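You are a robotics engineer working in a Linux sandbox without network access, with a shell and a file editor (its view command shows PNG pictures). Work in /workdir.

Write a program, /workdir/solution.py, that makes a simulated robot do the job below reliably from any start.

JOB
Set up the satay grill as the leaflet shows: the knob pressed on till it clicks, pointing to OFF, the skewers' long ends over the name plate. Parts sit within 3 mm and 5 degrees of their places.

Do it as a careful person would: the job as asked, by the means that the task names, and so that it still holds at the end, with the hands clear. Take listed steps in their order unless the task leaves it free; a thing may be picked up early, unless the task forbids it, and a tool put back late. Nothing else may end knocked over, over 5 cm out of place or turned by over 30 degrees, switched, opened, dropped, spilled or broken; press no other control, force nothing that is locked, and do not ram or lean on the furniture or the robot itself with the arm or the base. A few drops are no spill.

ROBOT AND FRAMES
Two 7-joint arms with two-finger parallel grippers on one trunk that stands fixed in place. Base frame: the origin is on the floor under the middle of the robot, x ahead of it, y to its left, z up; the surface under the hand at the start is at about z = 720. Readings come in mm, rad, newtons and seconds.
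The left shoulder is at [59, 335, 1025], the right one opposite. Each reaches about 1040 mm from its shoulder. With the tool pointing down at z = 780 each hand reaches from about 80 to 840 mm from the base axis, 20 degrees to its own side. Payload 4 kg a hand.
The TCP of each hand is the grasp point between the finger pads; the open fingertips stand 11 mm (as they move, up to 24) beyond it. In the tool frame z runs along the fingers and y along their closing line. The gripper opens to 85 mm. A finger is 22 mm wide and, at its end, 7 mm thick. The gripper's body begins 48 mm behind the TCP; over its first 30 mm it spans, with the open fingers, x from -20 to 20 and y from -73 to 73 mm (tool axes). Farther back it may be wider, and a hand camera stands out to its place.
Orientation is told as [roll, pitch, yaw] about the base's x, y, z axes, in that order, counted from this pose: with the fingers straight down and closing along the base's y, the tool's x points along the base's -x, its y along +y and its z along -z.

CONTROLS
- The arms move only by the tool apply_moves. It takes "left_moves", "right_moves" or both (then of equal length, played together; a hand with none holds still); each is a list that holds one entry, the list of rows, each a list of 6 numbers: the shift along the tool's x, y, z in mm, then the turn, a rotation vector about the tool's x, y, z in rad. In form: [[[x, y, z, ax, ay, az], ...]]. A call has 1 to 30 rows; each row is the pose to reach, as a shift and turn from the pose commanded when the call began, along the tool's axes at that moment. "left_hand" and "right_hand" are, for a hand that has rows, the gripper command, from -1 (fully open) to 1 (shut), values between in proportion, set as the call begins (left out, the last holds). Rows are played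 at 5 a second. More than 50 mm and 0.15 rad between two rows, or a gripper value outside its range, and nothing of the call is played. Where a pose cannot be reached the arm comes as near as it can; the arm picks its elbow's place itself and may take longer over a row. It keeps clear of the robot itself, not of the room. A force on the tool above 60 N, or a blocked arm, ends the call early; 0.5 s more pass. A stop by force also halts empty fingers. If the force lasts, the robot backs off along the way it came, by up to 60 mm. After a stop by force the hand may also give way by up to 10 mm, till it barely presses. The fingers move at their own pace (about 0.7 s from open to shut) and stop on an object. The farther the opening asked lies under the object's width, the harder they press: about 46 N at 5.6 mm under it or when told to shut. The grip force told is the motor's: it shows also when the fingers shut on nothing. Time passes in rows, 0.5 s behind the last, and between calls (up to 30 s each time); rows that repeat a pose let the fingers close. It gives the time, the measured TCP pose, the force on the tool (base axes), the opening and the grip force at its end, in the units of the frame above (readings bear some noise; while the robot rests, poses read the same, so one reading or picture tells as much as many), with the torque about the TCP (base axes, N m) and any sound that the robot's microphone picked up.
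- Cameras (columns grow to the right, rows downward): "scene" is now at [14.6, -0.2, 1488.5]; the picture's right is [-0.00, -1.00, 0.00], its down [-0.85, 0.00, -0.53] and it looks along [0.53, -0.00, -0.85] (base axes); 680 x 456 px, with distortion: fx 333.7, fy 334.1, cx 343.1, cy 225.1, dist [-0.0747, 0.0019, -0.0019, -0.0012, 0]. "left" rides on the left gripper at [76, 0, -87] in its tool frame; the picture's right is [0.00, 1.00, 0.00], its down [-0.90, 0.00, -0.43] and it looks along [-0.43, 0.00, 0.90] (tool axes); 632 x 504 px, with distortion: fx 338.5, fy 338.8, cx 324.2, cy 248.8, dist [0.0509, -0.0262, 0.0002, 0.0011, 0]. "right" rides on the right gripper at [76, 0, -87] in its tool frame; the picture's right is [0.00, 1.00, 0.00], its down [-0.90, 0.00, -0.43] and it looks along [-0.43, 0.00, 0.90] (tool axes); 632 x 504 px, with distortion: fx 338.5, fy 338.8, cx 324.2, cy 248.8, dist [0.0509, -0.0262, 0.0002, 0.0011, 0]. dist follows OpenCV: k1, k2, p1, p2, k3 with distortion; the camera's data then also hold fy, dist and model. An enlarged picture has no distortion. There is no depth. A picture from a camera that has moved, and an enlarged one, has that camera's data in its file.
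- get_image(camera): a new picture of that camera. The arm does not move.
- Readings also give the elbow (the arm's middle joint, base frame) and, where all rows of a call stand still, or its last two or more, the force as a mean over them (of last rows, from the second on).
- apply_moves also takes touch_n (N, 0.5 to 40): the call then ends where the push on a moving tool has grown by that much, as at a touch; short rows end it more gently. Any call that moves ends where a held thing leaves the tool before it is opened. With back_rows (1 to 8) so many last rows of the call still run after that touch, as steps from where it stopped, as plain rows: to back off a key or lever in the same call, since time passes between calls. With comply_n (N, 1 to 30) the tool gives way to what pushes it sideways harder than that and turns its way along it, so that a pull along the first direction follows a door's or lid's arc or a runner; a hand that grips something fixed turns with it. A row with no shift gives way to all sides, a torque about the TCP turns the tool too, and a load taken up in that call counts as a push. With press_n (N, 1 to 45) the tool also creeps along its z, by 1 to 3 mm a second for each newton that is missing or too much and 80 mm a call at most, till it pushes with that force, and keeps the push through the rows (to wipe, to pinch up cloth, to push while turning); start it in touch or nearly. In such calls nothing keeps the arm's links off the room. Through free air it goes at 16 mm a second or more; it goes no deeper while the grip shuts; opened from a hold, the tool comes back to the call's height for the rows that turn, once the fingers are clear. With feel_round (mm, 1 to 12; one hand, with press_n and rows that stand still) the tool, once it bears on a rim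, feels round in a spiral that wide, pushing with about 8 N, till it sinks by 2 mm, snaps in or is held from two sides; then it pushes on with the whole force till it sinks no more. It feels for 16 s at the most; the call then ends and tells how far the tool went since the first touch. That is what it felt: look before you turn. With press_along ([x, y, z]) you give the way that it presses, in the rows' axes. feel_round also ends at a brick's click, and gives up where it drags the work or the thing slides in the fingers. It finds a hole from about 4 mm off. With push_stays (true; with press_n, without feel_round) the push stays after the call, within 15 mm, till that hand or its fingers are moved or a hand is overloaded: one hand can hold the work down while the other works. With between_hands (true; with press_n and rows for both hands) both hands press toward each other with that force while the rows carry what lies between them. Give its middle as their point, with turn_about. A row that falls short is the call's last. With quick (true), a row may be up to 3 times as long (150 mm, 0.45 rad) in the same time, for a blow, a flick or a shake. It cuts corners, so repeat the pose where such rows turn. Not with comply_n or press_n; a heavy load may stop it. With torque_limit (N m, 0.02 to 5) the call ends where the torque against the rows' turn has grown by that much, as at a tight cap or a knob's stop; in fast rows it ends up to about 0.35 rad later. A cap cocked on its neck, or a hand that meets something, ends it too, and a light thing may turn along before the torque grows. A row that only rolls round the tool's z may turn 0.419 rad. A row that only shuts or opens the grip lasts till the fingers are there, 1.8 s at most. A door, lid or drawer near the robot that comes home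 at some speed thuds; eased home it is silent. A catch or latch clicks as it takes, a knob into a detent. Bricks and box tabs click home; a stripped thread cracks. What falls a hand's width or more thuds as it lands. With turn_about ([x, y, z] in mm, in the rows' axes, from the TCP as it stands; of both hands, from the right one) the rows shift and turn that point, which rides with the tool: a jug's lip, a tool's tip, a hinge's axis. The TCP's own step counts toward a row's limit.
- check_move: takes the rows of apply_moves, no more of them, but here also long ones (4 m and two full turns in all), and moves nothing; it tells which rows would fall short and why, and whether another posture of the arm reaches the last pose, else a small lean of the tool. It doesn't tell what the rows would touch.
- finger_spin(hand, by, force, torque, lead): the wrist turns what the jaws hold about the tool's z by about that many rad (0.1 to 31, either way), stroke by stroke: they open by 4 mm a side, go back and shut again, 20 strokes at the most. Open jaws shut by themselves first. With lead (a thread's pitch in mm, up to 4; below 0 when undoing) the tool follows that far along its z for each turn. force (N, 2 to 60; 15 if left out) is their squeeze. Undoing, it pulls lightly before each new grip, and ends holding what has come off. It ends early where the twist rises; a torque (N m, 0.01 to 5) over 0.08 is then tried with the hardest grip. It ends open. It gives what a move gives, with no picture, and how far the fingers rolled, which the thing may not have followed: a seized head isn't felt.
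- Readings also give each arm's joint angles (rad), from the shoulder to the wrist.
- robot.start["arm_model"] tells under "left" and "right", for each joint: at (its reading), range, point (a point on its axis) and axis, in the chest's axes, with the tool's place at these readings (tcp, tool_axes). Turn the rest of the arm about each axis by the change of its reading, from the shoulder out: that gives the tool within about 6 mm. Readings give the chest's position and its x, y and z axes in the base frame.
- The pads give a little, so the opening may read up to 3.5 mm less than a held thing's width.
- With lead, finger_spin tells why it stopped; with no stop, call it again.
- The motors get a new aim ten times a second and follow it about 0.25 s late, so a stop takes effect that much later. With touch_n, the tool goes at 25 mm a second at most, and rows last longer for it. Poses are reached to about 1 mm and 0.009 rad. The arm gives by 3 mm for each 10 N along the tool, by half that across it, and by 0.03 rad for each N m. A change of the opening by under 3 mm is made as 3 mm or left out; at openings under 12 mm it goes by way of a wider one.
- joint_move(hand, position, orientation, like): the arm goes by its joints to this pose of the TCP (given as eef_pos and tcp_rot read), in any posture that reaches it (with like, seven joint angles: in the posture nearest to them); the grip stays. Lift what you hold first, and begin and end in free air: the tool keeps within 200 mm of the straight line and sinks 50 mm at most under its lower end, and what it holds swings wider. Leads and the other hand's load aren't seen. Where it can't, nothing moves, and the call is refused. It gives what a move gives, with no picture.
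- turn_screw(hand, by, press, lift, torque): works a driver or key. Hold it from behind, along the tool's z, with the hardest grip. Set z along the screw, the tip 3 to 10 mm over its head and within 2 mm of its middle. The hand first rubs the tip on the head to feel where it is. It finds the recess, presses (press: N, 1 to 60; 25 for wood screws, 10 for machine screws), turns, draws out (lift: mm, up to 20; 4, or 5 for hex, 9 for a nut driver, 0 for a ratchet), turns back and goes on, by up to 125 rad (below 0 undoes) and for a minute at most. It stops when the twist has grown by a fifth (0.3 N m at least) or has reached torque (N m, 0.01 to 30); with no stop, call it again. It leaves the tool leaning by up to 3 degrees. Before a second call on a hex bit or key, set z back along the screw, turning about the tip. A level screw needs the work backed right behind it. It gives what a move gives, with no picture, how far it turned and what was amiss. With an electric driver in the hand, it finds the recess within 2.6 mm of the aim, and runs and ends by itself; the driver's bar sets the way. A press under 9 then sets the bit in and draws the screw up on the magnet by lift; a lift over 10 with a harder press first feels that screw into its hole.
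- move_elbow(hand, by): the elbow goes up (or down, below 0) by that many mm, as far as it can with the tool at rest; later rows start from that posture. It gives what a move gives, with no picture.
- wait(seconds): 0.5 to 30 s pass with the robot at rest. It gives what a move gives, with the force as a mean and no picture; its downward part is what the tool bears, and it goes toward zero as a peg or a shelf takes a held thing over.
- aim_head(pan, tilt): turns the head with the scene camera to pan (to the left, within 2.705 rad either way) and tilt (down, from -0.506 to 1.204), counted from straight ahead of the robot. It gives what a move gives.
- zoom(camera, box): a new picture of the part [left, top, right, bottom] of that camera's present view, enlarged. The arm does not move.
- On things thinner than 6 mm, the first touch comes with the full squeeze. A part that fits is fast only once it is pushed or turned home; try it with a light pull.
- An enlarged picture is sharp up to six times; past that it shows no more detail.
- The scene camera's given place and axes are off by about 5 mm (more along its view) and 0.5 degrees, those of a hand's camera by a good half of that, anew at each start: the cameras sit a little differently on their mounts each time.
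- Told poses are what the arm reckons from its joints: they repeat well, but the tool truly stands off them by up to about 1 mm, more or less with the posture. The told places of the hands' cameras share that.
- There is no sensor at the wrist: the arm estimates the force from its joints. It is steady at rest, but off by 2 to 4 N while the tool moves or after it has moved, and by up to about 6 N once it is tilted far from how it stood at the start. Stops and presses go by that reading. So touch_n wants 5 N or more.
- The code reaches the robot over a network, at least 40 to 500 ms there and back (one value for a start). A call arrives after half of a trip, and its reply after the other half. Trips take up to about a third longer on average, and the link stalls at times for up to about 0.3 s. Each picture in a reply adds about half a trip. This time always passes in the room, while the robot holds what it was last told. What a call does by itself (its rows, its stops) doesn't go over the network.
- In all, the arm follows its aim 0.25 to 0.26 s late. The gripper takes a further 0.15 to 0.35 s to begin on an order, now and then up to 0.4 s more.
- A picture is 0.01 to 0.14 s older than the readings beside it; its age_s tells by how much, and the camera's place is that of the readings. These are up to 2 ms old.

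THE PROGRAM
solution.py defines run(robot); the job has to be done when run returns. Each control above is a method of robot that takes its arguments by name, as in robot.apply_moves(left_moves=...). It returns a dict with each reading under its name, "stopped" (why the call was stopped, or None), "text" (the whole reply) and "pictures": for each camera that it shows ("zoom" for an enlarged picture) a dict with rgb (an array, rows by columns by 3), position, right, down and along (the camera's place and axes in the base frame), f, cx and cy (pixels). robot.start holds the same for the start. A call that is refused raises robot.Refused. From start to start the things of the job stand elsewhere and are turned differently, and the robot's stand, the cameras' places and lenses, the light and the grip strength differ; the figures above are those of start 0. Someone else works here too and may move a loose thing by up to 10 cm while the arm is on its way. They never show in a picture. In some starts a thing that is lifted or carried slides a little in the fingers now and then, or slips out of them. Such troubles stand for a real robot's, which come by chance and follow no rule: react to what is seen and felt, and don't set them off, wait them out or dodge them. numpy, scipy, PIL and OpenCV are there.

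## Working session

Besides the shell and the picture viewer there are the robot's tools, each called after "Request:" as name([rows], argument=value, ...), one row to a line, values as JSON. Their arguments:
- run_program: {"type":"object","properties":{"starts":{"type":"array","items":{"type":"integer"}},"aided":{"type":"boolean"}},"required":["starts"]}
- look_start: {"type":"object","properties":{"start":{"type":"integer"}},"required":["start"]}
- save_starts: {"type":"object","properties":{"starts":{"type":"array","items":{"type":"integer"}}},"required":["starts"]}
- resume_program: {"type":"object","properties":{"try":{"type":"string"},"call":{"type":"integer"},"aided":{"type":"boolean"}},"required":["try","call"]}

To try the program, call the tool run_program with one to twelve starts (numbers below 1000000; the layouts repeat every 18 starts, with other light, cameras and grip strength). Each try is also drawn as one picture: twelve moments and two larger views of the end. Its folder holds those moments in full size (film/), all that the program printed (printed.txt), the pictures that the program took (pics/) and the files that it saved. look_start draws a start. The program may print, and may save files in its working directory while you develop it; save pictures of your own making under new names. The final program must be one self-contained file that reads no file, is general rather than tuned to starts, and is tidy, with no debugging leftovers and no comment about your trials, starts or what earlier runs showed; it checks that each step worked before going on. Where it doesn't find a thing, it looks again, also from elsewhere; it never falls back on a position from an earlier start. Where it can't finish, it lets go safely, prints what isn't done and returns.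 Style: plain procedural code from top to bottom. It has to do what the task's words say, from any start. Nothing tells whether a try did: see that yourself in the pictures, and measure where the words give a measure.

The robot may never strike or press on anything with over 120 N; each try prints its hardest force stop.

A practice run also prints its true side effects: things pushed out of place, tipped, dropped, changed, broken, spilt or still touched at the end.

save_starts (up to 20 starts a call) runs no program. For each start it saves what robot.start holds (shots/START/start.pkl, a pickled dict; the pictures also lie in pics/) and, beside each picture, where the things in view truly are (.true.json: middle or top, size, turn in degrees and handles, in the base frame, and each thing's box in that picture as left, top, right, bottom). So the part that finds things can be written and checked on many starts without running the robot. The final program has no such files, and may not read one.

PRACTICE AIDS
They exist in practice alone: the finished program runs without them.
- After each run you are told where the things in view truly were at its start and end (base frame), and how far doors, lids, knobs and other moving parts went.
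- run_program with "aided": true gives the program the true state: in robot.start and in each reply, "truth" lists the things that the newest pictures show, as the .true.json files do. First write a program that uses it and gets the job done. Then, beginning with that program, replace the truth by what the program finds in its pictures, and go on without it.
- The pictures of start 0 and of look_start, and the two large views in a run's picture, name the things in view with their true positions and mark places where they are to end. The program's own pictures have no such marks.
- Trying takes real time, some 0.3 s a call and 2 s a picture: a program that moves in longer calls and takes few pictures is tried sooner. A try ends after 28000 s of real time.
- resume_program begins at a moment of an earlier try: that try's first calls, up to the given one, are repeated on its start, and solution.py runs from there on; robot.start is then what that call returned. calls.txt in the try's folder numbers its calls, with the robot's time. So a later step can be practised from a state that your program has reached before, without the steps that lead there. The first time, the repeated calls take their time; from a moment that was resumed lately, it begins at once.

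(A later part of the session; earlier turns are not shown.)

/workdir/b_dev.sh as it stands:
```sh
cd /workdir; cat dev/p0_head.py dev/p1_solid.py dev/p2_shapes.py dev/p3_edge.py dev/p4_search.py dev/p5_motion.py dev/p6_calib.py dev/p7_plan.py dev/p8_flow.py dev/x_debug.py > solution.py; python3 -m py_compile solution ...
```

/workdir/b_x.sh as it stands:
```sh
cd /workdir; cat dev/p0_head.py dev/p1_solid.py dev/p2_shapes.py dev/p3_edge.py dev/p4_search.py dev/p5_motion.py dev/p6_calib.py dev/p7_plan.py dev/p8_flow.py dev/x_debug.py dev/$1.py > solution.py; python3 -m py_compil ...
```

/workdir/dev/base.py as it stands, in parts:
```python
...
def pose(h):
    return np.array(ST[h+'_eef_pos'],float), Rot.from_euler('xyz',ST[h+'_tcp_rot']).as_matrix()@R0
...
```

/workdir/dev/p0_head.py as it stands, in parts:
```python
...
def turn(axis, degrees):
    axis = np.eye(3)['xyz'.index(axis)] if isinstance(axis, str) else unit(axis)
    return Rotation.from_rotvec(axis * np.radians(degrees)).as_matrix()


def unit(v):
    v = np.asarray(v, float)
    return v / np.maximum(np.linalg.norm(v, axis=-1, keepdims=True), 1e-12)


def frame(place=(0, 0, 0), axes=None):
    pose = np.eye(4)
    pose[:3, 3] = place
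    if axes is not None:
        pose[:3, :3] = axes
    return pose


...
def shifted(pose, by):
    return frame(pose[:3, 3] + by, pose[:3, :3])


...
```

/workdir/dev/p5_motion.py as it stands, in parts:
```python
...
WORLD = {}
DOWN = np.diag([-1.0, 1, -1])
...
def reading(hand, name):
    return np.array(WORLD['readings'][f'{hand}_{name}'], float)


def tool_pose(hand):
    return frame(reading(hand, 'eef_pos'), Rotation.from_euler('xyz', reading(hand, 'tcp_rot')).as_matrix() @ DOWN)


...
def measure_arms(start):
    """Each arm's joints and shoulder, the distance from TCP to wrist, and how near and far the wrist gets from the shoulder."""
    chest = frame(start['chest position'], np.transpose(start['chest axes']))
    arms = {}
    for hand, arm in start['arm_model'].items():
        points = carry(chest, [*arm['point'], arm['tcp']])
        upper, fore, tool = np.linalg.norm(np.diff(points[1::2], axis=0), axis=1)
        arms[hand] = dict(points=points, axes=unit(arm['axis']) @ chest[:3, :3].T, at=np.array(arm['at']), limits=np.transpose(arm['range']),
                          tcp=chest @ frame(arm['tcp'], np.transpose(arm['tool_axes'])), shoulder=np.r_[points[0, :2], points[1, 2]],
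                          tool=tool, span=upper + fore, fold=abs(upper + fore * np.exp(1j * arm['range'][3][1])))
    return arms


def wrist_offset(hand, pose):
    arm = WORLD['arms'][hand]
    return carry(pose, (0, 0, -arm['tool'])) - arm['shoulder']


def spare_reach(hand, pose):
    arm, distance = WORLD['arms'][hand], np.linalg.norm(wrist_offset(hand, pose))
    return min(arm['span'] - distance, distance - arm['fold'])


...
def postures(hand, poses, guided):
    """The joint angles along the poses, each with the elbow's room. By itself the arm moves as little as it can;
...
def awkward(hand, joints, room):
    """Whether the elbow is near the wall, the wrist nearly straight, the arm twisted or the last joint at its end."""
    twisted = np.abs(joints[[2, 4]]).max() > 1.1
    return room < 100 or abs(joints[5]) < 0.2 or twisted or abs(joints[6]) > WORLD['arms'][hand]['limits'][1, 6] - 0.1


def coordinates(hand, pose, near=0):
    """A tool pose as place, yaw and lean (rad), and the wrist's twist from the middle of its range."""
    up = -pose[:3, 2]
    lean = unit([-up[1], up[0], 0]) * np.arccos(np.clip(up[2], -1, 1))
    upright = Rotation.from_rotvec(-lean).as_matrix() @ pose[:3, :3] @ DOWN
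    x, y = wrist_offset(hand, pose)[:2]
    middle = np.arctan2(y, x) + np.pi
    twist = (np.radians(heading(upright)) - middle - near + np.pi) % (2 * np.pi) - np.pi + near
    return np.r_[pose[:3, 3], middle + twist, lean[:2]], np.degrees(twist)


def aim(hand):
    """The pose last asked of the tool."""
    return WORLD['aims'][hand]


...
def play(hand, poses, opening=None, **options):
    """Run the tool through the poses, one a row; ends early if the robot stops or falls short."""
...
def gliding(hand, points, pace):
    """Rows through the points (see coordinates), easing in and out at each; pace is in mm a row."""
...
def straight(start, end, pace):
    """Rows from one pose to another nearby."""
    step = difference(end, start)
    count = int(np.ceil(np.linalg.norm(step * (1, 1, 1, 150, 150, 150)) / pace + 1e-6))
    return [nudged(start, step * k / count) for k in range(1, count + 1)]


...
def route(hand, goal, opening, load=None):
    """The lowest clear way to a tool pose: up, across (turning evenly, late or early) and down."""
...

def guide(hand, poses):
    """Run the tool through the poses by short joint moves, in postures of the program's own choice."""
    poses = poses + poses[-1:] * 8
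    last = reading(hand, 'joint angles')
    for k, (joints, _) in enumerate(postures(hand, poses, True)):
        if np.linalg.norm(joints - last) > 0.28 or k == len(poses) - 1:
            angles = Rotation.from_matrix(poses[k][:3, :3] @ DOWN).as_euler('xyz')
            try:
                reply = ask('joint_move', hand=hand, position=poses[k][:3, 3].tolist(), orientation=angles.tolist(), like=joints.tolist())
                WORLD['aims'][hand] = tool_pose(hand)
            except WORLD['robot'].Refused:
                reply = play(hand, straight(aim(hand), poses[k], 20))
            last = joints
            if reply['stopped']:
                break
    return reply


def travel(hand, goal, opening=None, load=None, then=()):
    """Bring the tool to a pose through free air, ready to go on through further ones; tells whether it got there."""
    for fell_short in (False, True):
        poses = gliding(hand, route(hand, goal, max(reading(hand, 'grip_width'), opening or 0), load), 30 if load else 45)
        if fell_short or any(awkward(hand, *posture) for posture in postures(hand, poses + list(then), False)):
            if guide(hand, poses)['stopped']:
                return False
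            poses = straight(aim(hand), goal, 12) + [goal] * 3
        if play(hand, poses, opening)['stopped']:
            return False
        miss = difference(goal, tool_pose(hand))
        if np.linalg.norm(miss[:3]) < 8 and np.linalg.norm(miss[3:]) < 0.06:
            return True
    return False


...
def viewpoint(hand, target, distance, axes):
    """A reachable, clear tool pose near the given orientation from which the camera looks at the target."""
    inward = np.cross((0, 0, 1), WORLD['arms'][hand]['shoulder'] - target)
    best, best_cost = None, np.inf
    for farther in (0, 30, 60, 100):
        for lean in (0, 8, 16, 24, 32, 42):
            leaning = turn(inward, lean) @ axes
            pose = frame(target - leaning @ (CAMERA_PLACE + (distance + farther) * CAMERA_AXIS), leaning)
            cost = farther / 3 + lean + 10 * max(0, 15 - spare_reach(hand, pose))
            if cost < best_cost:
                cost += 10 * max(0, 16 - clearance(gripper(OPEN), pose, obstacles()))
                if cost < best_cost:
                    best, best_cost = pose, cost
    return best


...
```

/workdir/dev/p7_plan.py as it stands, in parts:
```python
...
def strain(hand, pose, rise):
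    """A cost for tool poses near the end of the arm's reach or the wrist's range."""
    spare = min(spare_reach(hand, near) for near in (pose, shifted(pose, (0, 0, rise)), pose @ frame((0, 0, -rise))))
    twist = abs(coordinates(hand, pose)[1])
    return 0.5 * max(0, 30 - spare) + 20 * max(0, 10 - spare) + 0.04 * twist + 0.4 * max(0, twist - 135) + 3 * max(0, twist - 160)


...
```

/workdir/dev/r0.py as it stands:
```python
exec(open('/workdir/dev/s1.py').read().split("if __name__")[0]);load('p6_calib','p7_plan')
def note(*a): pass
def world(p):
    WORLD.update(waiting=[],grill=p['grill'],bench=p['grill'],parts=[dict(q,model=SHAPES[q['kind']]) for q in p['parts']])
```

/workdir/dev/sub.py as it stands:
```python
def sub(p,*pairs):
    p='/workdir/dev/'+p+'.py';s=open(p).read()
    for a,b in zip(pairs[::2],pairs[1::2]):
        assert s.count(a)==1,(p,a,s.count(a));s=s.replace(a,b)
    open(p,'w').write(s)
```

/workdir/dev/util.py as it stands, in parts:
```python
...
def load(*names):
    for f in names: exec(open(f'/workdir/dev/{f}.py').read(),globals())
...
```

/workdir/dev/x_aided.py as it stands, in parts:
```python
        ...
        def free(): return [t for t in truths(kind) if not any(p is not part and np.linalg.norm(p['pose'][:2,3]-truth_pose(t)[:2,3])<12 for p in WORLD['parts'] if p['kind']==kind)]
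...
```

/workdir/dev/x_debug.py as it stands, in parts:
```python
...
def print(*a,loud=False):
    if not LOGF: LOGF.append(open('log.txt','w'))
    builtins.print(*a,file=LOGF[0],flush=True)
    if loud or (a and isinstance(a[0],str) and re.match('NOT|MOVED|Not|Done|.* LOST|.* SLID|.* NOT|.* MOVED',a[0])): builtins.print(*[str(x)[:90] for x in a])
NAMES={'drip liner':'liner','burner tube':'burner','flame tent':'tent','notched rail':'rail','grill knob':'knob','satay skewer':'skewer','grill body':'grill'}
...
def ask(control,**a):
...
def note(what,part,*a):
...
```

```bash
cd /workdir; export OMP_NUM_THREADS=1 OPENBLAS_NUM_THREADS=1; cat > /tmp/e.py <<'EOF'
exec(open('dev/sub.py').read())
sub('p5_motion','''                          tool=tool, span=upper + fore, fold=''','''                          tool=tool, upper=upper, fore=fore, fold=''',
'''    return min(arm['span'] - distance, distance - arm['fold'])
''','''    return min(arm['upper'] + arm['fore'] - distance, distance - arm['fold'])


def wrist_strain(hand, pose):
    """A cost for tool poses in which, with the elbow up, the wrist is nearly straight or bent sideways, and so may flip over."""
    arm, offset = WORLD['arms'][hand], wrist_offset(hand, pose)
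    distance, outward = np.linalg.norm(offset), unit(offset * (1, 1, 0))
    cosine = (arm['fore'] ** 2 + distance ** 2 - arm['upper'] ** 2) / (2 * arm['fore'] * distance)
    slope = np.arccos(np.clip(cosine, -1, 1)) - np.arcsin(offset[2] / distance)
    down = -pose[:3, 2] @ (outward * np.sin(slope) + (0, 0, np.cos(slope)))
    aside = abs(np.cross(outward, pose[:3, 2])[2])
    return 100 * max(0, 0.3 - down) + 60 * max(0, aside - max(down, 0.25))
''',
'''def guide(hand, poses):
    """Run the tool through the poses by short joint moves, in postures of the program's own choice."""
''','''def move_joints(hand, pose, joints):
    angles = Rotation.from_matrix(pose[:3, :3] @ DOWN).as_euler('xyz')
    reply = ask('joint_move', hand=hand, position=pose[:3, 3].tolist(), orientation=angles.tolist(), like=list(map(float, joints)))
    WORLD['aims'][hand] = tool_pose(hand)
    return reply


def untangle(hand):
    """Lift the tool and bring the arm back to a plain posture high over the bench."""
    play(hand, straight(aim(hand), frame([*aim(hand)[:2, 3], max(aim(hand)[2, 3], 1000)], aim(hand)[:3, :3]), 25) + [aim(hand)][:0])
    move_joints(hand, frame((450, 250 if hand == 'left' else -250, 1060), turn('z', 180) @ DOWN), (0, 0.2, 0, 1.5, 0, 1.4, 0))


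def guide(hand, poses):
    """Run the tool through the poses by short joint moves, in postures of the program's own choice; tells whether the way was free."""
''',
'''            angles = Rotation.from_matrix(poses[k][:3, :3] @ DOWN).as_euler('xyz')
            try:
                reply = ask('joint_move', hand=hand, position=poses[k][:3, 3].tolist(), orientation=angles.tolist(), like=joints.tolist())
                WORLD['aims'][hand] = tool_pose(hand)
            except WORLD['robot'].Refused:
                reply = play(hand, straight(aim(hand), poses[k], 20))
            last = joints
            if reply['stopped']:
                break
    return reply
''','''            try:
                reply = move_joints(hand, poses[k], joints)
            except WORLD['robot'].Refused:
                reply = play(hand, straight(aim(hand), poses[k], 20))
            last = joints
            if reply['stopped']:
                return False
    return True
''',
'''    for fell_short in (False, True):
        poses = gliding(hand, route(hand, goal, max(reading(hand, 'grip_width'), opening or 0), load), 30 if load else 45)
        if fell_short or any(awkward(hand, *posture) for posture in postures(hand, poses + list(then), False)):
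            if guide(hand, poses)['stopped']:
                return False
''','''    def way():
        return gliding(hand, route(hand, goal, max(reading(hand, 'grip_width'), opening or 0), load), 30 if load else 45)

    for fell_short in (False, True):
        poses = way()
        if fell_short or any(awkward(hand, *posture) for posture in postures(hand, poses + list(then), False)):
            if any(tangled(hand, *posture) for posture in postures(hand, poses, True)):
                note('UNTANGLE', None, hand)
                untangle(hand)
                poses = way()
            if not guide(hand, poses):
                return False
''',
'''def coordinates(hand, pose, near=0):''','''def tangled(hand, joints, room):
    """Whether the elbow is at the wall, the wrist has flipped over or the last joint is past its end."""
    return room < 75 or (abs(joints[4]) > 1.6 and joints[5] < 0) or abs(joints[6]) > WORLD['arms'][hand]['limits'][1, 6]


def coordinates(hand, pose, near=0):''',
'''        for lean in (0, 8, 16, 24, 32, 42):''','''        for lean in (0, 8, -8, 16, -16, 24, -24, 32, 42):''',
"cost = farther / 3 + lean + 10 * max(0, 15 - spare_reach(hand, pose))","cost = farther / 3 + abs(lean) + 10 * max(0, 15 - spare_reach(hand, pose)) + wrist_strain(hand, pose)")
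sub('p5_motion','''    play(hand, straight(aim(hand), frame([*aim(hand)[:2, 3], max(aim(hand)[2, 3], 1000)], aim(hand)[:3, :3]), 25) + [aim(hand)][:0])
''','''    play(hand, straight(aim(hand), shifted(aim(hand), (0, 0, max(1000 - aim(hand)[2, 3], 5))), 25))
''')
sub('p7_plan','''    return 0.5 * max(0, 30 - spare) + 20 * max(0, 10 - spare) + 0.04 * twist + 0.4 * max(0, twist - 135) + 3 * max(0, twist - 160)
''','''    reaching = 0.5 * max(0, 30 - spare) + 20 * max(0, 10 - spare)
    return reaching + 0.04 * twist + 0.4 * max(0, twist - 135) + 3 * max(0, twist - 160) + wrist_strain(hand, pose)
''')
EOF
python3 /tmp/e.py; grep -n "span" dev/p*.py; sed -i "s/|.\* NOT|/|.* UNTANGLE|.* NOT|/" dev/x_debug.py; grep -c UNTANGLE dev/x_debug.py
cat > /tmp/t.py <<'EOF'
exec(open("/workdir/dev/r0.py").read())
st=pickle.load(open('/workdir/shots/0/start.pkl','rb'))
WORLD.update(arms=measure_arms(st),readings=dict(st),waiting=[])
for p,r in(((438.3,-154.2,775.2),(-0.29,0,1.314)),((476.2,-434,848),(.265,.498,-2.887)),((346.4,-356.2,778.7),(0,0,2.267)),((328.5,-40.4,773.4),(-.632,0,1.566)),((600,-50,850),(0,0,1.57))):
    print(p,round(wrist_strain('right',frame(p,Rotation.from_euler('xyz',r).as_matrix()@DOWN)),1))
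EOF
python3 /tmp/t.py; (python3 dev/r9.py 0 > /tmp/a.txt 2>&1 &  python3 dev/r9.py 1 > /tmp/b.txt 2>&1; wait); cat /tmp/a.txt /tmp/b.txt | sed 's/lean //g;s/aside.*gap [0-9]*//'
```

```text
1
(438.3, -154.2, 775.2) 14.6
(476.2, -434, 848) 54.8
(346.4, -356.2, 778.7) 4.0
(328.5, -40.4, 773.4) 60.2
(600, -50, 850) 0
535 -5 wall raise 34 x-0 y15  end x-30 y-19 | taker (22, 'x49 y-16', -0.0, 'x-10 y-0', 93)
535 -5 rail2 raise 43 x-0 y15  end x55 y-7 | taker (33, 'x-20 y-7', -1.0, 'x-30 y-0', 28)
535 -5 in raise 28 x11 y15  end x-30 y-19 | taker (17, 'x53 y-3', -1.0, 'x-20 y-0', 95)
535 -5 rests raise 39 x-0 y15  end x67 y0 | taker (27, 'x-16 y-8', -1.0, 'x-30 y-0', 31)
535 -5 direct 56 x-21 y10
535 -5 b45 direct 29 x-38 y30
535 -5 b70 raise 27 x11 y15  end x63 y-3 | taker None
535 -5 b-70 raise 17 x11 y15  end x-23 y-22 | taker (10, 'x35 y-32', 20.0, 'x-0 y-0', -95)
535 -5 bboard raise 40 x-0 y15  end x67 y0 | taker None
685 -5 wall raise 108 x-0 y30  end x-48 y5 | taker (41, 'x13 y-9', -1.0, 'x-30 y-0', 75)
685 -5 rail2 raise 92 x-0 y30  end x16 y-8 | taker (84, 'x-40 y1', -26.0, 'x-30 y-0', 12)
685 -5 in raise 90 x-0 y30  end x-48 y5 | taker (7, 'x32 y-33', 0.0, 'x-0 y-0', -90)
685 -5 rests raise 71 x-0 y40  end x33 y8 | taker (37, 'x-25 y-6', -1.0, 'x-30 y-0', 33)
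685 -5 direct 54 x-21 y-0
685 -5 b45 direct 85 x-52 y10
685 -5 b70 raise 19 x10 y30  end x46 y4 | taker (105, 'x-24 y-36', 40.0, 'x-0 y-0', -121)
685 -5 b-70 raise 15 x10 y30  end x-21 y-7 | taker (11, 'x35 y-32', 20.0, 'x-0 y-0', -91)
685 -5 bboard raise 45 x-0 y40  end x47 y20 | taker (80, 'x-26 y-26', 20.0, 'x-10 y-8', -131)
535 -105 wall raise 24 x-0 y15  end x-30 y-19 | taker (23, 'x49 y-16', -0.0, 'x-10 y-0', -78)
535 -105 rail2 raise 64 x10 y30  end x55 y12 | taker (28, 'x-16 y-8', -1.0, 'x-30 y-0', 48)
535 -105 in raise 26 x11 y15  end x-30 y-19 | taker (18, 'x53 y-3', -1.0, 'x-20 y-0', -77)
535 -105 rests raise 52 x-0 y15  end x67 y0 | taker (31, 'x-2 y-20', -1.0, 'x-20 y-0', 71)
535 -105 direct 65 x-20 y20
535 -105 b45 direct 39 x-38 y30
535 -105 b70 raise 37 x11 y15  end x63 y-3 | taker (101, 'x-6 y-60', 41.0, 'x20 y8', -74)
535 -105 b-70 raise 17 x11 y15  end x-23 y-22 | taker (8, 'x35 y-32', 20.0, 'x-0 y-0', -83)
535 -105 bboard raise 50 x-0 y15  end x67 y0 | taker (108, 'x-9 y-59', 21.0, 'x20 y8', -79)
685 -105 wall raise 78 x-0 y30  end x-48 y5 | taker (27, 'x22 y-17', -1.0, 'x-20 y-0', -88)
685 -105 rail2 raise 137 x-0 y40  end x14 y1 | taker (95, 'x-40 y1', -1.0, 'x-30 y-0', 24)
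685 -105 in raise 79 x-0 y15  end x-55 y-7 | taker (7, 'x32 y-33', 0.0, 'x-0 y-0', -81)
685 -105 rests raise 125 x-0 y30  end x16 y-8 | taker (99, 'x-40 y1', -1.0, 'x-30 y-0', 21)
685 -105 direct 59 x-21 y10
685 -105 b45 direct 79 x-42 y20
685 -105 b70 raise 43 x17 y40  end x49 y23 | taker (51, 'x-14 y-29', 20.0, 'x-10 y-0', -107)
685 -105 b-70 raise 14 x10 y30  end x-21 y-7 | taker (8, 'x35 y-32', 20.0, 'x-0 y-0', -82)
685 -105 bboard raise 101 x-0 y40  end x33 y8 | taker (147, 'x-34 y-48', 21.0, 'x20 y8', -93)
```

```bash
cd /workdir; export OMP_NUM_THREADS=1 OPENBLAS_NUM_THREADS=1; sed -i 's/return 100 \* max(0, 0.3 - down) + 60 \* max(0, aside - max(down, 0.25))/return 50 * max(0, 0.3 - down) + 20 * max(0, aside - max(down, 0.25))/' dev/p5_motion.py; (python3 dev/r9.py 0 > /tmp/a.txt 2>&1 &  python3 dev/r9.py 1 > /tmp/b.txt 2>&1; wait); cat /tmp/a.txt /tmp/b.txt | sed 's/lean //g;s/aside.*gap [0-9]*//' | grep -E "None|NONE|rail2|wall"; sh b_x.sh x_drop3
```

```text
535 -5 wall raise 27 x-0 y15  end x-43 y-14 | taker (11, 'x45 y-27', 0.0, 'x-0 y-0', -88)
535 -5 rail2 raise 32 x-0 y15  end x55 y-7 | taker (30, 'x-27 y-5', -1.0, 'x-30 y-0', 18)
535 -5 b70 raise 26 x11 y15  end x54 y-8 | taker None
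685 -5 wall raise 60 x-0 y30  end x-48 y5 | taker (41, 'x13 y-9', -1.0, 'x-30 y-0', 75)
685 -5 rail2 raise 52 x-0 y30  end x16 y-8 | taker (53, 'x-55 y12', -1.0, 'x-30 y-0', -15)
535 -105 wall raise 23 x-0 y15  end x-43 y-14 | taker (11, 'x45 y-27', 0.0, 'x-0 y-0', -79)
535 -105 rail2 raise 43 x-0 y30  end x55 y12 | taker (26, 'x-16 y-8', -1.0, 'x-30 y-0', 48)
685 -105 wall raise 52 x-0 y30  end x-48 y5 | taker (27, 'x22 y-17', -1.0, 'x-20 y-0', -88)
685 -105 rail2 raise 76 x-0 y40  end x14 y1 | taker (58, 'x-55 y12', -1.0, 'x-30 y-0', -7)
```

Request:
run_program(starts=[45,49], aided=true)

```text
start 45: the program ran to its end; ended at 795 s after 264 calls; force stops 0; side effects: none; picture: runs/019_start45/film.png
truly, at the start (base frame, mm): drip liner middle [490.0, -516.0, 744.0], turned -9.0 degrees; burner tube middle [339.0, -20.0, 756.0], turned -90.0 degrees; flame tent middle [348.0, -356.0, 751.0], turned 130.0 degrees; flame tent middle [485.0, -351.0, 751.0], turned 0.0 degrees; flame tent middle [595.0, -351.0, 751.0], turned 0.0 degrees; notched rail middle [426.0, -30.0, 748.0], turned -90.0 degrees; notched rail middle [383.0, -30.0, 748.0], turned -90.0 degrees; satay skewer middle [360.0, 250.0, 748.0], turned 0.0 degrees; satay skewer middle [410.0, 250.0, 748.0], turned 0.0 degrees; satay skewer middle [460.0, 250.0, 748.0], turned 0.0 degrees; satay skewer middle [510.0, 250.0, 748.0], turned 0.0 degrees; satay skewer middle [560.0, 250.0, 748.0], turned 0.0 degrees; satay skewer middle [610.0, 250.0, 748.0], turned 0.0 degrees; grill knob middle [332.0, -194.0, 749.0], turned 26.0 degrees; grill body middle [535.0, -94.0, 784.0], turned -90.0 degrees; leaf platter middle [485.0, 251.0, 737.0], turned -90.0 degrees
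truly, at the end (base frame, mm): drip liner middle [490.0, -516.0, 744.0], turned -9.0 degrees; burner tube middle [535.0, -55.0, 782.0], turned -90.0 degrees; flame tent middle [348.0, -356.0, 751.0], turned 130.0 degrees; flame tent middle [485.0, -351.0, 751.0], turned 0.0 degrees; flame tent middle [595.0, -351.0, 751.0], turned 0.0 degrees; notched rail middle [473.0, -55.0, 833.0], turned 90.0 degrees; notched rail middle [597.0, -55.0, 833.0], turned -90.0 degrees; satay skewer middle [360.0, 250.0, 748.0], turned 0.0 degrees; satay skewer middle [410.0, 250.0, 748.0], turned 0.0 degrees; satay skewer middle [460.0, 250.0, 748.0], turned 0.0 degrees; satay skewer middle [510.0, 250.0, 748.0], turned 0.0 degrees; satay skewer middle [560.0, 250.0, 748.0], turned 0.0 degrees; satay skewer middle [610.0, 250.0, 748.0], turned 0.0 degrees; grill knob middle [332.0, -194.0, 749.0], turned 26.0 degrees; leaf platter middle [485.0, 251.0, 737.0], turned -90.0 degrees; grill body middle [535.0, -94.0, 784.0], turned -90.0 degrees
ROLLED 1
 UNTANGLE #15 right
burner offered #19 0.31 [-0.25  4.36  1.76] [ 0.59 -0.12  2.13] est-truth [ 0.2  1.5 -0.9] truth [344.0, -43.0, 821.0] -88.0 42
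burner SLID 21 [ 1.48 -0.16  0.97] [ 2.95 -1.28  0.21]
FITTED True
DROPPED rail 87 -22
rail MOVED or unsure 27 0.46 [ 0.65  6.69 11.03] [  2.15 113.98 138.07]
rail offered #30 0.56 [-0.92 -2.55 -0.74] [ 0.35 -0.51  0.89] est-truth [-1.  -0.5 -0.1] truth [395.0, -64.0, 831.0] -91.0 67
FITTED rail True
DROPPED rail 102 23
rail MOVED or unsure 37 0.43 [-0.47 -5.83 13.08] [76.86  1.18 -0.39]
rail MOVED or unsure 40 0.46 [ 8.75 -2.02 -1.59] [ 0.12 -2.29  0.81]
rail offered #43 0.56 [ 0.45 -3.81 -0.47] [ 1.22  1.18 -1.15] est-truth [-0.6 -1.4  0.8] truth [410.0, -71.0, 834.0] -93.0 45
FITTED rail True
Not done: test. Still to fit: liner, tent, tent, tent, knob, skewer, skewer, skewer, skewer, skewer, skewer

start 49: the program ran to its end; ended at 543 s after 208 calls; force stops 0; side effects: none; picture: runs/019_start49/film.png
truly, at the start (base frame, mm): drip liner middle [604.0, -442.0, 744.0], turned 169.0 degrees; burner tube middle [489.0, 30.0, 756.0], turned -90.0 degrees; flame tent middle [506.0, -303.0, 751.0], turned -66.0 degrees; flame tent middle [635.0, -301.0, 751.0], turned 0.0 degrees; flame tent middle [745.0, -301.0, 751.0], turned 0.0 degrees; notched rail middle [576.0, 20.0, 748.0], turned -90.0 degrees; notched rail middle [533.0, 20.0, 748.0], turned -90.0 degrees; satay skewer middle [510.0, 300.0, 748.0], turned 0.0 degrees; satay skewer middle [560.0, 300.0, 748.0], turned 0.0 degrees; satay skewer middle [610.0, 300.0, 748.0], turned 0.0 degrees; satay skewer middle [660.0, 300.0, 748.0], turned 0.0 degrees; satay skewer middle [710.0, 300.0, 748.0], turned 0.0 degrees; satay skewer middle [760.0, 300.0, 748.0], turned 0.0 degrees; grill knob middle [488.0, -176.0, 749.0], turned -113.0 degrees; leaf platter middle [635.0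, 301.0, 737.0], turned -90.0 degrees; grill board middle [635.0, -30.0, 739.0], turned -90.0 degrees
truly, at the end (base frame, mm): drip liner middle [604.0, -442.0, 744.0], turned 169.0 degrees; burner tube middle [685.0, -6.0, 782.0], turned -90.0 degrees; flame tent middle [506.0, -303.0, 751.0], turned -66.0 degrees; flame tent middle [635.0, -301.0, 751.0], turned 0.0 degrees; flame tent middle [745.0, -301.0, 751.0], turned 0.0 degrees; notched rail middle [623.0, -6.0, 833.0], turned -90.0 degrees; notched rail middle [747.0, -6.0, 833.0], turned -90.0 degrees; satay skewer middle [510.0, 300.0, 748.0], turned 0.0 degrees; satay skewer middle [560.0, 300.0, 748.0], turned 0.0 degrees; satay skewer middle [610.0, 300.0, 748.0], turned 0.0 degrees; satay skewer middle [660.0, 300.0, 748.0], turned 0.0 degrees; satay skewer middle [710.0, 300.0, 748.0], turned 0.0 degrees; satay skewer middle [760.0, 300.0, 748.0], turned 0.0 degrees; grill knob middle [488.0, -176.0, 749.0], turned -113.0 degrees; leaf platter middle [635.0, 301.0, 737.0], turned -90.0 degrees
ROLLED 1
burner MOVED at hover #18
burner MOVED at hover #21
burner offered #25 0.47 [1.02 3.57 2.58] [0.51 0.92 0.59] est-truth [-0.  -1.6 -1.4] truth [493.0, 8.0, 821.0] -89.0 45
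FITTED True
DROPPED rail 83 19
FITTED rail True
DROPPED rail 75 24
FITTED rail True
Not done: test. Still to fit: liner, tent, tent, tent, knob, skewer, skewer, skewer, skewer, skewer, skewer
```

```bash
cd /workdir; mkdir -p dev_bak4; cp dev/p*.py dev/x_*.py dev_bak4/; sh b_dev.sh; cat dev/ev.py
```

```text
"paste-free check of a try: reads the truth lines saved from run_program output is not possible, so uses logs"
import sys,re,glob
for d in sorted(glob.glob('/workdir/runs/'+sys.argv[1]+'*')):
    L=open(d+'/log.txt').read().split('\n')
    f=[l for l in L if re.match(r'\w+ found',l)];h=[l for l in L if re.match(r'\w+ hover',l)]
    lo={}
    for l in f: k=l.split()[0];lo[k]=min(lo.get(k,9),float(l.split()[3]))
    hv=min(float(re.sub(r'\[[^]]*\]','',l).split()[4]) for l in h) if h else 0
    n=lambda p:sum(bool(re.search(p,l)) for l in L)
    print(d.split('/')[-1],'looks',len(f),'hovers',len(h),'downs',n(r'^\w+ down'),'jm',n('joint_move'),'surveys',n('survey.* liner'),'minhover',hv,' '.join(f'{k[0]}{v}' for k,v in lo.items()))
```

Request:
run_program(starts=[65,66,67,69,70,71,63,64])

```text
start 65: the program ran to its end; ended at 775 s after 336 calls; force stops 0; side effects: none; picture: runs/020_start65/film.png
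truly, at the start (base frame, mm): drip liner middle [487.0, -447.0, 744.0], turned 170.0 degrees; burner tube middle [389.0, 30.0, 756.0], turned -90.0 degrees; flame tent middle [425.0, -301.0, 751.0], turned 0.0 degrees; flame tent middle [535.0, -301.0, 751.0], turned 0.0 degrees; flame tent middle [645.0, -301.0, 751.0], turned 0.0 degrees; notched rail middle [476.0, 20.0, 748.0], turned -90.0 degrees; notched rail middle [433.0, 20.0, 748.0], turned -90.0 degrees; satay skewer middle [410.0, 300.0, 748.0], turned 0.0 degrees; satay skewer middle [460.0, 300.0, 748.0], turned 0.0 degrees; satay skewer middle [510.0, 300.0, 748.0], turned 0.0 degrees; satay skewer middle [560.0, 300.0, 748.0], turned 0.0 degrees; satay skewer middle [610.0, 300.0, 748.0], turned 0.0 degrees; satay skewer middle [660.0, 300.0, 748.0], turned 0.0 degrees; grill knob middle [373.0, -213.0, 749.0], turned 102.0 degrees; grill body middle [585.0, -44.0, 784.0], turned -90.0 degrees; grill board middle [535.0, -30.0, 739.0], turned -90.0 degrees
truly, at the end (base frame, mm): drip liner middle [585.0, -5.0, 764.0], turned -90.0 degrees; burner tube middle [585.0, -5.0, 782.0], turned -90.0 degrees; flame tent middle [585.0, 79.0, 809.0], turned 90.0 degrees; flame tent middle [585.0, -5.0, 809.0], turned 90.0 degrees; flame tent middle [585.0, -88.0, 809.0], turned 90.0 degrees; notched rail middle [523.0, -5.0, 833.0], turned -90.0 degrees; notched rail middle [647.0, -5.0, 833.0], turned -90.0 degrees; satay skewer middle [565.0, -100.0, 837.0], turned -90.0 degrees; satay skewer middle [565.0, -62.0, 837.0], turned -90.0 degrees; satay skewer middle [565.0, -24.0, 837.0], turned -89.0 degrees; satay skewer middle [565.0, 14.0, 837.0], turned -89.0 degrees; satay skewer middle [567.0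, 52.0, 837.0], turned -89.0 degrees; satay skewer middle [564.0, 90.0, 837.0], turned -90.0 degrees; grill knob middle [525.0, -177.0, 829.0], turned -90.0 degrees; leaf platter middle [535.0, 301.0, 737.0], turned -90.0 degrees; grill body middle [585.0, -44.0, 784.0], turned -90.0 degrees
Done: the grill is set up as the leaflet shows.

start 66: the program ran to its end; ended at 613 s after 241 calls; force stops 0; side effects: none; picture: runs/020_start66/film.png
truly, at the start (base frame, mm): drip liner middle [554.0, -445.0, 744.0], turned -157.0 degrees; burner tube middle [439.0, 30.0, 756.0], turned -90.0 degrees; flame tent middle [475.0, -301.0, 751.0], turned 0.0 degrees; flame tent middle [585.0, -301.0, 751.0], turned 0.0 degrees; flame tent middle [718.0, -297.0, 751.0], turned -175.0 degrees; notched rail middle [526.0, 20.0, 748.0], turned -90.0 degrees; notched rail middle [483.0, 20.0, 748.0], turned -90.0 degrees; satay skewer middle [460.0, 300.0, 748.0], turned 0.0 degrees; satay skewer middle [510.0, 300.0, 748.0], turned 0.0 degrees; satay skewer middle [560.0, 300.0, 748.0], turned 0.0 degrees; satay skewer middle [610.0, 300.0, 748.0], turned 0.0 degrees; satay skewer middle [660.0, 300.0, 748.0], turned 0.0 degrees; satay skewer middle [710.0, 300.0, 748.0], turned 0.0 degrees; grill knob middle [493.0, -166.0, 749.0], turned 104.0 degrees; leaf platter middle [585.0, 301.0, 737.0], turned -90.0 degrees; grill body middle [635.0, -44.0, 784.0], turned -90.0 degrees
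truly, at the end (base frame, mm): burner tube middle [634.0, -6.0, 782.0], turned -90.0 degrees; flame tent middle [636.0, 79.0, 809.0], turned -90.0 degrees; flame tent middle [635.0, -6.0, 809.0], turned 90.0 degrees; flame tent middle [635.0, -89.0, 809.0], turned -90.0 degrees; notched rail middle [573.0, -5.0, 833.0], turned -90.0 degrees; notched rail middle [697.0, -6.0, 833.0], turned -90.0 degrees; satay skewer middle [460.0, 300.0, 748.0], turned 0.0 degrees; satay skewer middle [510.0, 300.0, 748.0], turned 0.0 degrees; satay skewer middle [560.0, 300.0, 748.0], turned 0.0 degrees; satay skewer middle [610.0, 300.0, 748.0], turned 0.0 degrees; satay skewer middle [660.0, 300.0, 748.0], turned 0.0 degrees; satay skewer middle [710.0, 300.0, 748.0], turned 0.0 degrees; grill knob middle [494.0, -172.0, 749.0], turned 104.0 degrees; leaf platter middle [585.0, 301.0, 737.0], turned -90.0 degrees; grill body middle [635.0, -44.0, 784.0], turned -90.0 degrees
knob NOT gripped #53 [-0.73776741  0.49962431 -4.02818926]
knob NOT gripped #55 [-0.69784626 -0.08653063 -4.31873659]
knob NOT gripped #57 [-0.32420746  1.07081295 -4.72193875]
knob NOT gripped #59 [ 0.06544089 -0.44927313 -4.48111356]
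knob NOT gripped #61 [-0.80465869  0.39304428 -4.62983434]
knob NOT gripped #63 [-0.1886607  -0.15405214 -3.58880977]
Not done: a knob could not be fitted. Still to fit: knob, skewer, skewer, skewer, skewer, skewer, skewer

start 67: the program ran to its end; ended at 882 s after 357 calls; force stops 0; side effects: none; picture: runs/020_start67/film.png
truly, at the start (base frame, mm): drip liner middle [604.0, -442.0, 744.0], turned 170.0 degrees; burner tube middle [489.0, 30.0, 756.0], turned -90.0 degrees; flame tent middle [506.0, -303.0, 751.0], turned -66.0 degrees; flame tent middle [635.0, -301.0, 751.0], turned 0.0 degrees; flame tent middle [745.0, -301.0, 751.0], turned 0.0 degrees; notched rail middle [576.0, 20.0, 748.0], turned -90.0 degrees; notched rail middle [533.0, 20.0, 748.0], turned -90.0 degrees; satay skewer middle [510.0, 300.0, 748.0], turned 0.0 degrees; satay skewer middle [560.0, 300.0, 748.0], turned 0.0 degrees; satay skewer middle [610.0, 300.0, 748.0], turned 0.0 degrees; satay skewer middle [660.0, 300.0, 748.0], turned 0.0 degrees; satay skewer middle [710.0, 300.0, 748.0], turned 0.0 degrees; satay skewer middle [760.0, 300.0, 748.0], turned 0.0 degrees; grill knob middle [488.0, -176.0, 749.0], turned -113.0 degrees; leaf platter middle [635.0, 301.0, 737.0], turned -90.0 degrees; grill body middle [685.0, -44.0, 784.0], turned -90.0 degrees
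truly, at the end (base frame, mm): drip liner middle [685.0, -5.0, 764.0], turned -90.0 degrees; burner tube middle [685.0, -5.0, 782.0], turned -90.0 degrees; flame tent middle [685.0, 79.0, 809.0], turned 90.0 degrees; flame tent middle [686.0, -5.0, 809.0], turned 90.0 degrees; flame tent middle [686.0, -89.0, 809.0], turned 90.0 degrees; notched rail middle [624.0, -6.0, 833.0], turned -90.0 degrees; notched rail middle [747.0, -4.0, 833.0], turned -90.0 degrees; satay skewer middle [665.0, -100.0, 838.0], turned -89.0 degrees; satay skewer middle [666.0, -62.0, 838.0], turned -90.0 degrees; satay skewer middle [665.0, -24.0, 838.0], turned -90.0 degrees; satay skewer middle [667.0, 13.0, 838.0], turned -90.0 degrees; satay skewer middle [665.0, 52.0, 837.0], turned -90.0 degrees; satay skewer middle [666.0, 90.0, 837.0], turned -90.0 degrees; grill knob middle [625.0, -177.0, 829.0], turned -90.0 degrees; leaf platter middle [635.0, 301.0, 737.0], turned -90.0 degrees
liner SLID 18 [-0.77  0.25 -2.64] [-0.01  0.17  0.13]
liner SLID 19 [1.3  0.05 2.57] [ 0.    0.29 -0.06]
burner MOVED or unsure 27 0.46 [ 0.28 -0.41 -8.02] [-85.14   3.63   3.54]
tent MOVED or unsure 31 0.52 [ 93.56 -11.29  -0.69] [-0.01 -0.04  0.25]
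rail MOVED or unsure 56 0.33 [-0.22  1.16 -0.13] [ 0.   -0.    0.25]
skewer MOVED or unsure 83 0.44 [-0.7   0.97 -0.23] [-0.    0.02  0.1 ]
skewer MOVED or unsure 84 0.44 [-0.85 -0.19  0.83] [-0.01 -0.12  0.02]
skewer MOVED or unsure 90 0.41 [ 0.03  0.05 -0.26] [0.   0.03 0.27]
skewer MOVED or unsure 91 0.45 [ 0.12 -0.31  0.  ] [0.   0.05 0.08]
Done: the grill is set up as the leaflet shows.

start 69: the program ran to its end; ended at 804 s after 335 calls; force stops 0; side effects: none; picture: runs/020_start69/film.png
truly, at the start (base frame, mm): drip liner middle [485.0, -425.0, 744.0], turned 0.0 degrees; burner tube middle [339.0, 30.0, 756.0], turned -90.0 degrees; flame tent middle [375.0, -301.0, 751.0], turned 0.0 degrees; flame tent middle [485.0, -301.0, 751.0], turned 0.0 degrees; flame tent middle [595.0, -301.0, 751.0], turned 0.0 degrees; notched rail middle [426.0, 20.0, 748.0], turned -90.0 degrees; notched rail middle [383.0, 20.0, 748.0], turned -90.0 degrees; satay skewer middle [360.0, 300.0, 748.0], turned 0.0 degrees; satay skewer middle [410.0, 300.0, 748.0], turned 0.0 degrees; satay skewer middle [460.0, 300.0, 748.0], turned 0.0 degrees; satay skewer middle [510.0, 300.0, 748.0], turned 0.0 degrees; satay skewer middle [560.0, 300.0, 748.0], turned 0.0 degrees; satay skewer middle [610.0, 300.0, 748.0], turned 0.0 degrees; grill knob middle [381.0, -159.0, 749.0], turned 171.0 degrees; grill board middle [485.0, -30.0, 739.0], turned -90.0 degrees; leaf platter middle [485.0, 301.0, 737.0], turned -90.0 degrees
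truly, at the end (base frame, mm): drip liner middle [535.0, -5.0, 764.0], turned 90.0 degrees; burner tube middle [535.0, -5.0, 782.0], turned -90.0 degrees; flame tent middle [535.0, 79.0, 809.0], turned 90.0 degrees; flame tent middle [535.0, -5.0, 809.0], turned 90.0 degrees; flame tent middle [536.0, -89.0, 809.0], turned 90.0 degrees; notched rail middle [473.0, -5.0, 833.0], turned -90.0 degrees; notched rail middle [597.0, -5.0, 833.0], turned -90.0 degrees; satay skewer middle [516.0, -101.0, 837.0], turned -91.0 degrees; satay skewer middle [515.0, -62.0, 837.0], turned -90.0 degrees; satay skewer middle [516.0, -24.0, 837.0], turned -91.0 degrees; satay skewer middle [514.0, 13.0, 838.0], turned -91.0 degrees; satay skewer middle [516.0, 52.0, 837.0], turned -90.0 degrees; satay skewer middle [514.0, 90.0, 837.0], turned -90.0 degrees; grill knob middle [475.0, -177.0, 829.0], turned -90.0 degrees; leaf platter middle [485.0, 301.0, 737.0], turned -90.0 degrees; grill body middle [535.0, -44.0, 784.0], turned -90.0 degrees
burner NOT lifted #22
Done: the grill is set up as the leaflet shows.

start 70: the program ran to its end; ended at 632 s after 243 calls; force stops 0; side effects: none; picture: runs/020_start70/film.png
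truly, at the start (base frame, mm): drip liner middle [535.0, -425.0, 744.0], turned 0.0 degrees; burner tube middle [389.0, 30.0, 756.0], turned -90.0 degrees; flame tent middle [425.0, -301.0, 751.0], turned 0.0 degrees; flame tent middle [535.0, -301.0, 751.0], turned 0.0 degrees; flame tent middle [645.0, -301.0, 751.0], turned 0.0 degrees; notched rail middle [476.0, 20.0, 748.0], turned -90.0 degrees; notched rail middle [433.0, 20.0, 748.0], turned -90.0 degrees; satay skewer middle [410.0, 300.0, 748.0], turned 0.0 degrees; satay skewer middle [460.0, 300.0, 748.0], turned 0.0 degrees; satay skewer middle [510.0, 300.0, 748.0], turned 0.0 degrees; satay skewer middle [560.0, 300.0, 748.0], turned 0.0 degrees; satay skewer middle [610.0, 300.0, 748.0], turned 0.0 degrees; satay skewer middle [660.0, 300.0, 748.0], turned 0.0 degrees; grill knob middle [410.0, -151.0, 749.0], turned -57.0 degrees; leaf platter middle [535.0, 301.0, 737.0], turned -90.0 degrees; grill board middle [535.0, -30.0, 739.0], turned -90.0 degrees
truly, at the end (base frame, mm): burner tube middle [585.0, -5.0, 782.0], turned -90.0 degrees; flame tent middle [585.0, 78.0, 809.0], turned 90.0 degrees; flame tent middle [586.0, -6.0, 809.0], turned 90.0 degrees; flame tent middle [585.0, -90.0, 809.0], turned 90.0 degrees; notched rail middle [523.0, -5.0, 833.0], turned -90.0 degrees; notched rail middle [647.0, -5.0, 833.0], turned -90.0 degrees; satay skewer middle [565.0, -102.0, 837.0], turned -90.0 degrees; satay skewer middle [460.0, 300.0, 748.0], turned 0.0 degrees; satay skewer middle [510.0, 300.0, 748.0], turned 0.0 degrees; satay skewer middle [560.0, 300.0, 748.0], turned 0.0 degrees; satay skewer middle [610.0, 300.0, 748.0], turned 0.0 degrees; satay skewer middle [660.0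, 300.0, 748.0], turned 0.0 degrees; grill knob middle [525.0, -177.0, 829.0], turned -90.0 degrees; leaf platter middle [535.0, 301.0, 737.0], turned -90.0 degrees; grill body middle [585.0, -44.0, 784.0], turned -90.0 degrees; grill board middle [535.0, -30.0, 739.0], turned -90.0 degrees
skewer MOVED or unsure 61 0.42 [ 0.18  1.1  -0.09] [ 0.01 -0.    0.18]
skewer MOVED or unsure 62 0.41 [-1.11 -0.24  1.23] [ 0.   -0.   -0.01]
skewer MOVED or unsure 63 0.37 [ 0.51 -0.29 -0.76] [-0.    0.08  0.03]
skewer MOVED or unsure 66 0.27 [137.18 -47.51   3.31] [  0.25  -0.01 179.66]
skewer MOVED or unsure 67 0.23 [138.08 -47.52   3.37] [  0.21  -0.01 179.64]
skewer MOVED or unsure 68 0.28 [123.53 -47.31   2.7 ] [ 0.    0.11 -0.36]
Not done: a skewer could not be fitted. Still to fit: skewer, skewer, skewer, skewer, skewer, skewer

start 71: the program ran to its end; ended at 769 s after 333 calls; force stops 0; side effects: none; picture: runs/020_start71/film.png
truly, at the start (base frame, mm): drip liner middle [635.0, -425.0, 744.0], turned 0.0 degrees; burner tube middle [489.0, 30.0, 756.0], turned -90.0 degrees; flame tent middle [500.0, -273.0, 751.0], turned -162.0 degrees; flame tent middle [635.0, -301.0, 751.0], turned 0.0 degrees; flame tent middle [745.0, -301.0, 751.0], turned 0.0 degrees; notched rail middle [576.0, 20.0, 748.0], turned -90.0 degrees; notched rail middle [533.0, 20.0, 748.0], turned -90.0 degrees; satay skewer middle [510.0, 300.0, 748.0], turned 0.0 degrees; satay skewer middle [560.0, 300.0, 748.0], turned 0.0 degrees; satay skewer middle [610.0, 300.0, 748.0], turned 0.0 degrees; satay skewer middle [660.0, 300.0, 748.0], turned 0.0 degrees; satay skewer middle [710.0, 300.0, 748.0], turned 0.0 degrees; satay skewer middle [760.0, 300.0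, 748.0], turned 0.0 degrees; grill knob middle [474.0, -163.0, 749.0], turned -97.0 degrees; leaf platter middle [635.0, 301.0, 737.0], turned -90.0 degrees; grill board middle [635.0, -30.0, 739.0], turned -90.0 degrees
truly, at the end (base frame, mm): drip liner middle [685.0, -5.0, 764.0], turned 90.0 degrees; burner tube middle [686.0, -6.0, 782.0], turned -90.0 degrees; flame tent middle [685.0, 79.0, 809.0], turned 90.0 degrees; flame tent middle [685.0, -6.0, 809.0], turned 90.0 degrees; flame tent middle [685.0, -90.0, 809.0], turned 90.0 degrees; notched rail middle [623.0, -5.0, 833.0], turned -90.0 degrees; notched rail middle [747.0, -5.0, 833.0], turned -90.0 degrees; satay skewer middle [666.0, -100.0, 838.0], turned -91.0 degrees; satay skewer middle [665.0, -63.0, 837.0], turned -90.0 degrees; satay skewer middle [665.0, -24.0, 837.0], turned -90.0 degrees; satay skewer middle [665.0, 14.0, 837.0], turned -90.0 degrees; satay skewer middle [665.0, 52.0, 837.0], turned -89.0 degrees; satay skewer middle [666.0, 90.0, 837.0], turned -90.0 degrees; grill knob middle [625.0, -177.0, 829.0], turned -90.0 degrees; leaf platter middle [635.0, 301.0, 737.0], turned -90.0 degrees
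liner SLID 20 [-0.46  0.04 -6.24] [0.05 0.48 0.08]
rail SLID 46 [-0.06 -0.4  -2.72] [ 0.01 -0.6  -0.06]
Done: the grill is set up as the leaflet shows.

start 63: the program ran to its end; ended at 823 s after 354 calls; force stops 0; side effects: none; picture: runs/020_start63/film.png
truly, at the start (base frame, mm): drip liner middle [490.0, -516.0, 744.0], turned -9.0 degrees; burner tube middle [339.0, -20.0, 756.0], turned -90.0 degrees; flame tent middle [348.0, -356.0, 751.0], turned 130.0 degrees; flame tent middle [485.0, -351.0, 751.0], turned 0.0 degrees; flame tent middle [595.0, -351.0, 751.0], turned 0.0 degrees; notched rail middle [426.0, -30.0, 748.0], turned -90.0 degrees; notched rail middle [383.0, -30.0, 748.0], turned -90.0 degrees; satay skewer middle [360.0, 250.0, 748.0], turned 0.0 degrees; satay skewer middle [410.0, 250.0, 748.0], turned 0.0 degrees; satay skewer middle [460.0, 250.0, 748.0], turned 0.0 degrees; satay skewer middle [510.0, 250.0, 748.0], turned 0.0 degrees; satay skewer middle [560.0, 250.0, 748.0], turned 0.0 degrees; satay skewer middle [610.0, 250.0, 748.0], turned 0.0 degrees; grill knob middle [332.0, -194.0, 749.0], turned 26.0 degrees; grill body middle [535.0, -94.0, 784.0], turned -90.0 degrees; grill leaflet middle [792.0, -341.0, 853.0], turned -85.0 degrees
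truly, at the end (base frame, mm): drip liner middle [535.0, -55.0, 764.0], turned 90.0 degrees; burner tube middle [535.0, -55.0, 782.0], turned -90.0 degrees; flame tent middle [535.0, 28.0, 809.0], turned -90.0 degrees; flame tent middle [535.0, -55.0, 809.0], turned 90.0 degrees; flame tent middle [535.0, -140.0, 809.0], turned 90.0 degrees; notched rail middle [474.0, -55.0, 833.0], turned -90.0 degrees; notched rail middle [597.0, -55.0, 833.0], turned -90.0 degrees; satay skewer middle [516.0, -150.0, 837.0], turned -90.0 degrees; satay skewer middle [517.0, -113.0, 837.0], turned -90.0 degrees; satay skewer middle [517.0, -74.0, 838.0], turned -89.0 degrees; satay skewer middle [517.0, -37.0, 838.0], turned -89.0 degrees; satay skewer middle [517.0, 2.0, 837.0], turned -90.0 degrees; satay skewer middle [517.0, 39.0, 838.0], turned -90.0 degrees; grill knob middle [475.0, -227.0, 829.0], turned -90.0 degrees; leaf platter middle [485.0, 251.0, 737.0], turned -90.0 degrees; grill body middle [535.0, -94.0, 784.0], turned -90.0 degrees
liner SLID 18 [-1.99 -0.48 -2.91] [-0.03 -0.16  0.01]
tent MOVED at hover #38
tent MOVED or unsure 39 0.69 [-18.8  -46.97   0.38] [-0.13 -0.09 -0.26]
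Done: the grill is set up as the leaflet shows.

start 64: the program ran to its end; ended at 934 s after 345 calls; force stops 0; side effects: none; picture: runs/020_start64/film.png
truly, at the start (base frame, mm): drip liner middle [585.0, -525.0, 744.0], turned 0.0 degrees; burner tube middle [439.0, -70.0, 756.0], turned -90.0 degrees; flame tent middle [466.0, -412.0, 751.0], turned -62.0 degrees; flame tent middle [585.0, -401.0, 751.0], turned 0.0 degrees; flame tent middle [695.0, -401.0, 751.0], turned 0.0 degrees; notched rail middle [526.0, -80.0, 748.0], turned -90.0 degrees; notched rail middle [483.0, -80.0, 748.0], turned -90.0 degrees; satay skewer middle [460.0, 200.0, 748.0], turned 0.0 degrees; satay skewer middle [510.0, 200.0, 748.0], turned 0.0 degrees; satay skewer middle [560.0, 200.0, 748.0], turned 0.0 degrees; satay skewer middle [610.0, 200.0, 748.0], turned 0.0 degrees; satay skewer middle [660.0, 200.0, 748.0], turned 0.0 degrees; satay skewer middle [710.0, 200.0, 748.0], turned 0.0 degrees; grill knob middle [445.0, -254.0, 749.0], turned 66.0 degrees; grill body middle [635.0, -144.0, 784.0], turned -90.0 degrees; leaf platter middle [585.0, 201.0, 737.0], turned -90.0 degrees
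truly, at the end (base frame, mm): drip liner middle [635.0, -105.0, 764.0], turned 90.0 degrees; burner tube middle [635.0, -105.0, 782.0], turned -90.0 degrees; flame tent middle [636.0, -22.0, 809.0], turned 90.0 degrees; flame tent middle [636.0, -105.0, 809.0], turned 90.0 degrees; flame tent middle [635.0, -188.0, 809.0], turned 90.0 degrees; notched rail middle [574.0, -105.0, 833.0], turned -90.0 degrees; notched rail middle [697.0, -106.0, 833.0], turned -90.0 degrees; satay skewer middle [615.0, -200.0, 837.0], turned -90.0 degrees; satay skewer middle [614.0, -162.0, 837.0], turned -90.0 degrees; satay skewer middle [616.0, -124.0, 837.0], turned -90.0 degrees; satay skewer middle [615.0, -86.0, 837.0], turned -90.0 degrees; satay skewer middle [616.0, -49.0, 837.0], turned -90.0 degrees; satay skewer middle [616.0, -11.0, 837.0], turned -90.0 degrees; grill knob middle [575.0, -277.0, 829.0], turned -90.0 degrees; grill body middle [635.0, -144.0, 784.0], turned -90.0 degrees; leaf platter middle [585.0, 201.0, 737.0], turned -90.0 degrees
liner MOVED at hover #17
liner MOVED or unsure 18 0.69 [-69.75  -2.32  -0.57] [ 0.01 -0.33 -0.05]
tent SLID 38 [ 0.24 -0.12 -5.21] [-0.01  0.09 -0.01]
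Done: the grill is set up as the leaflet shows.
```

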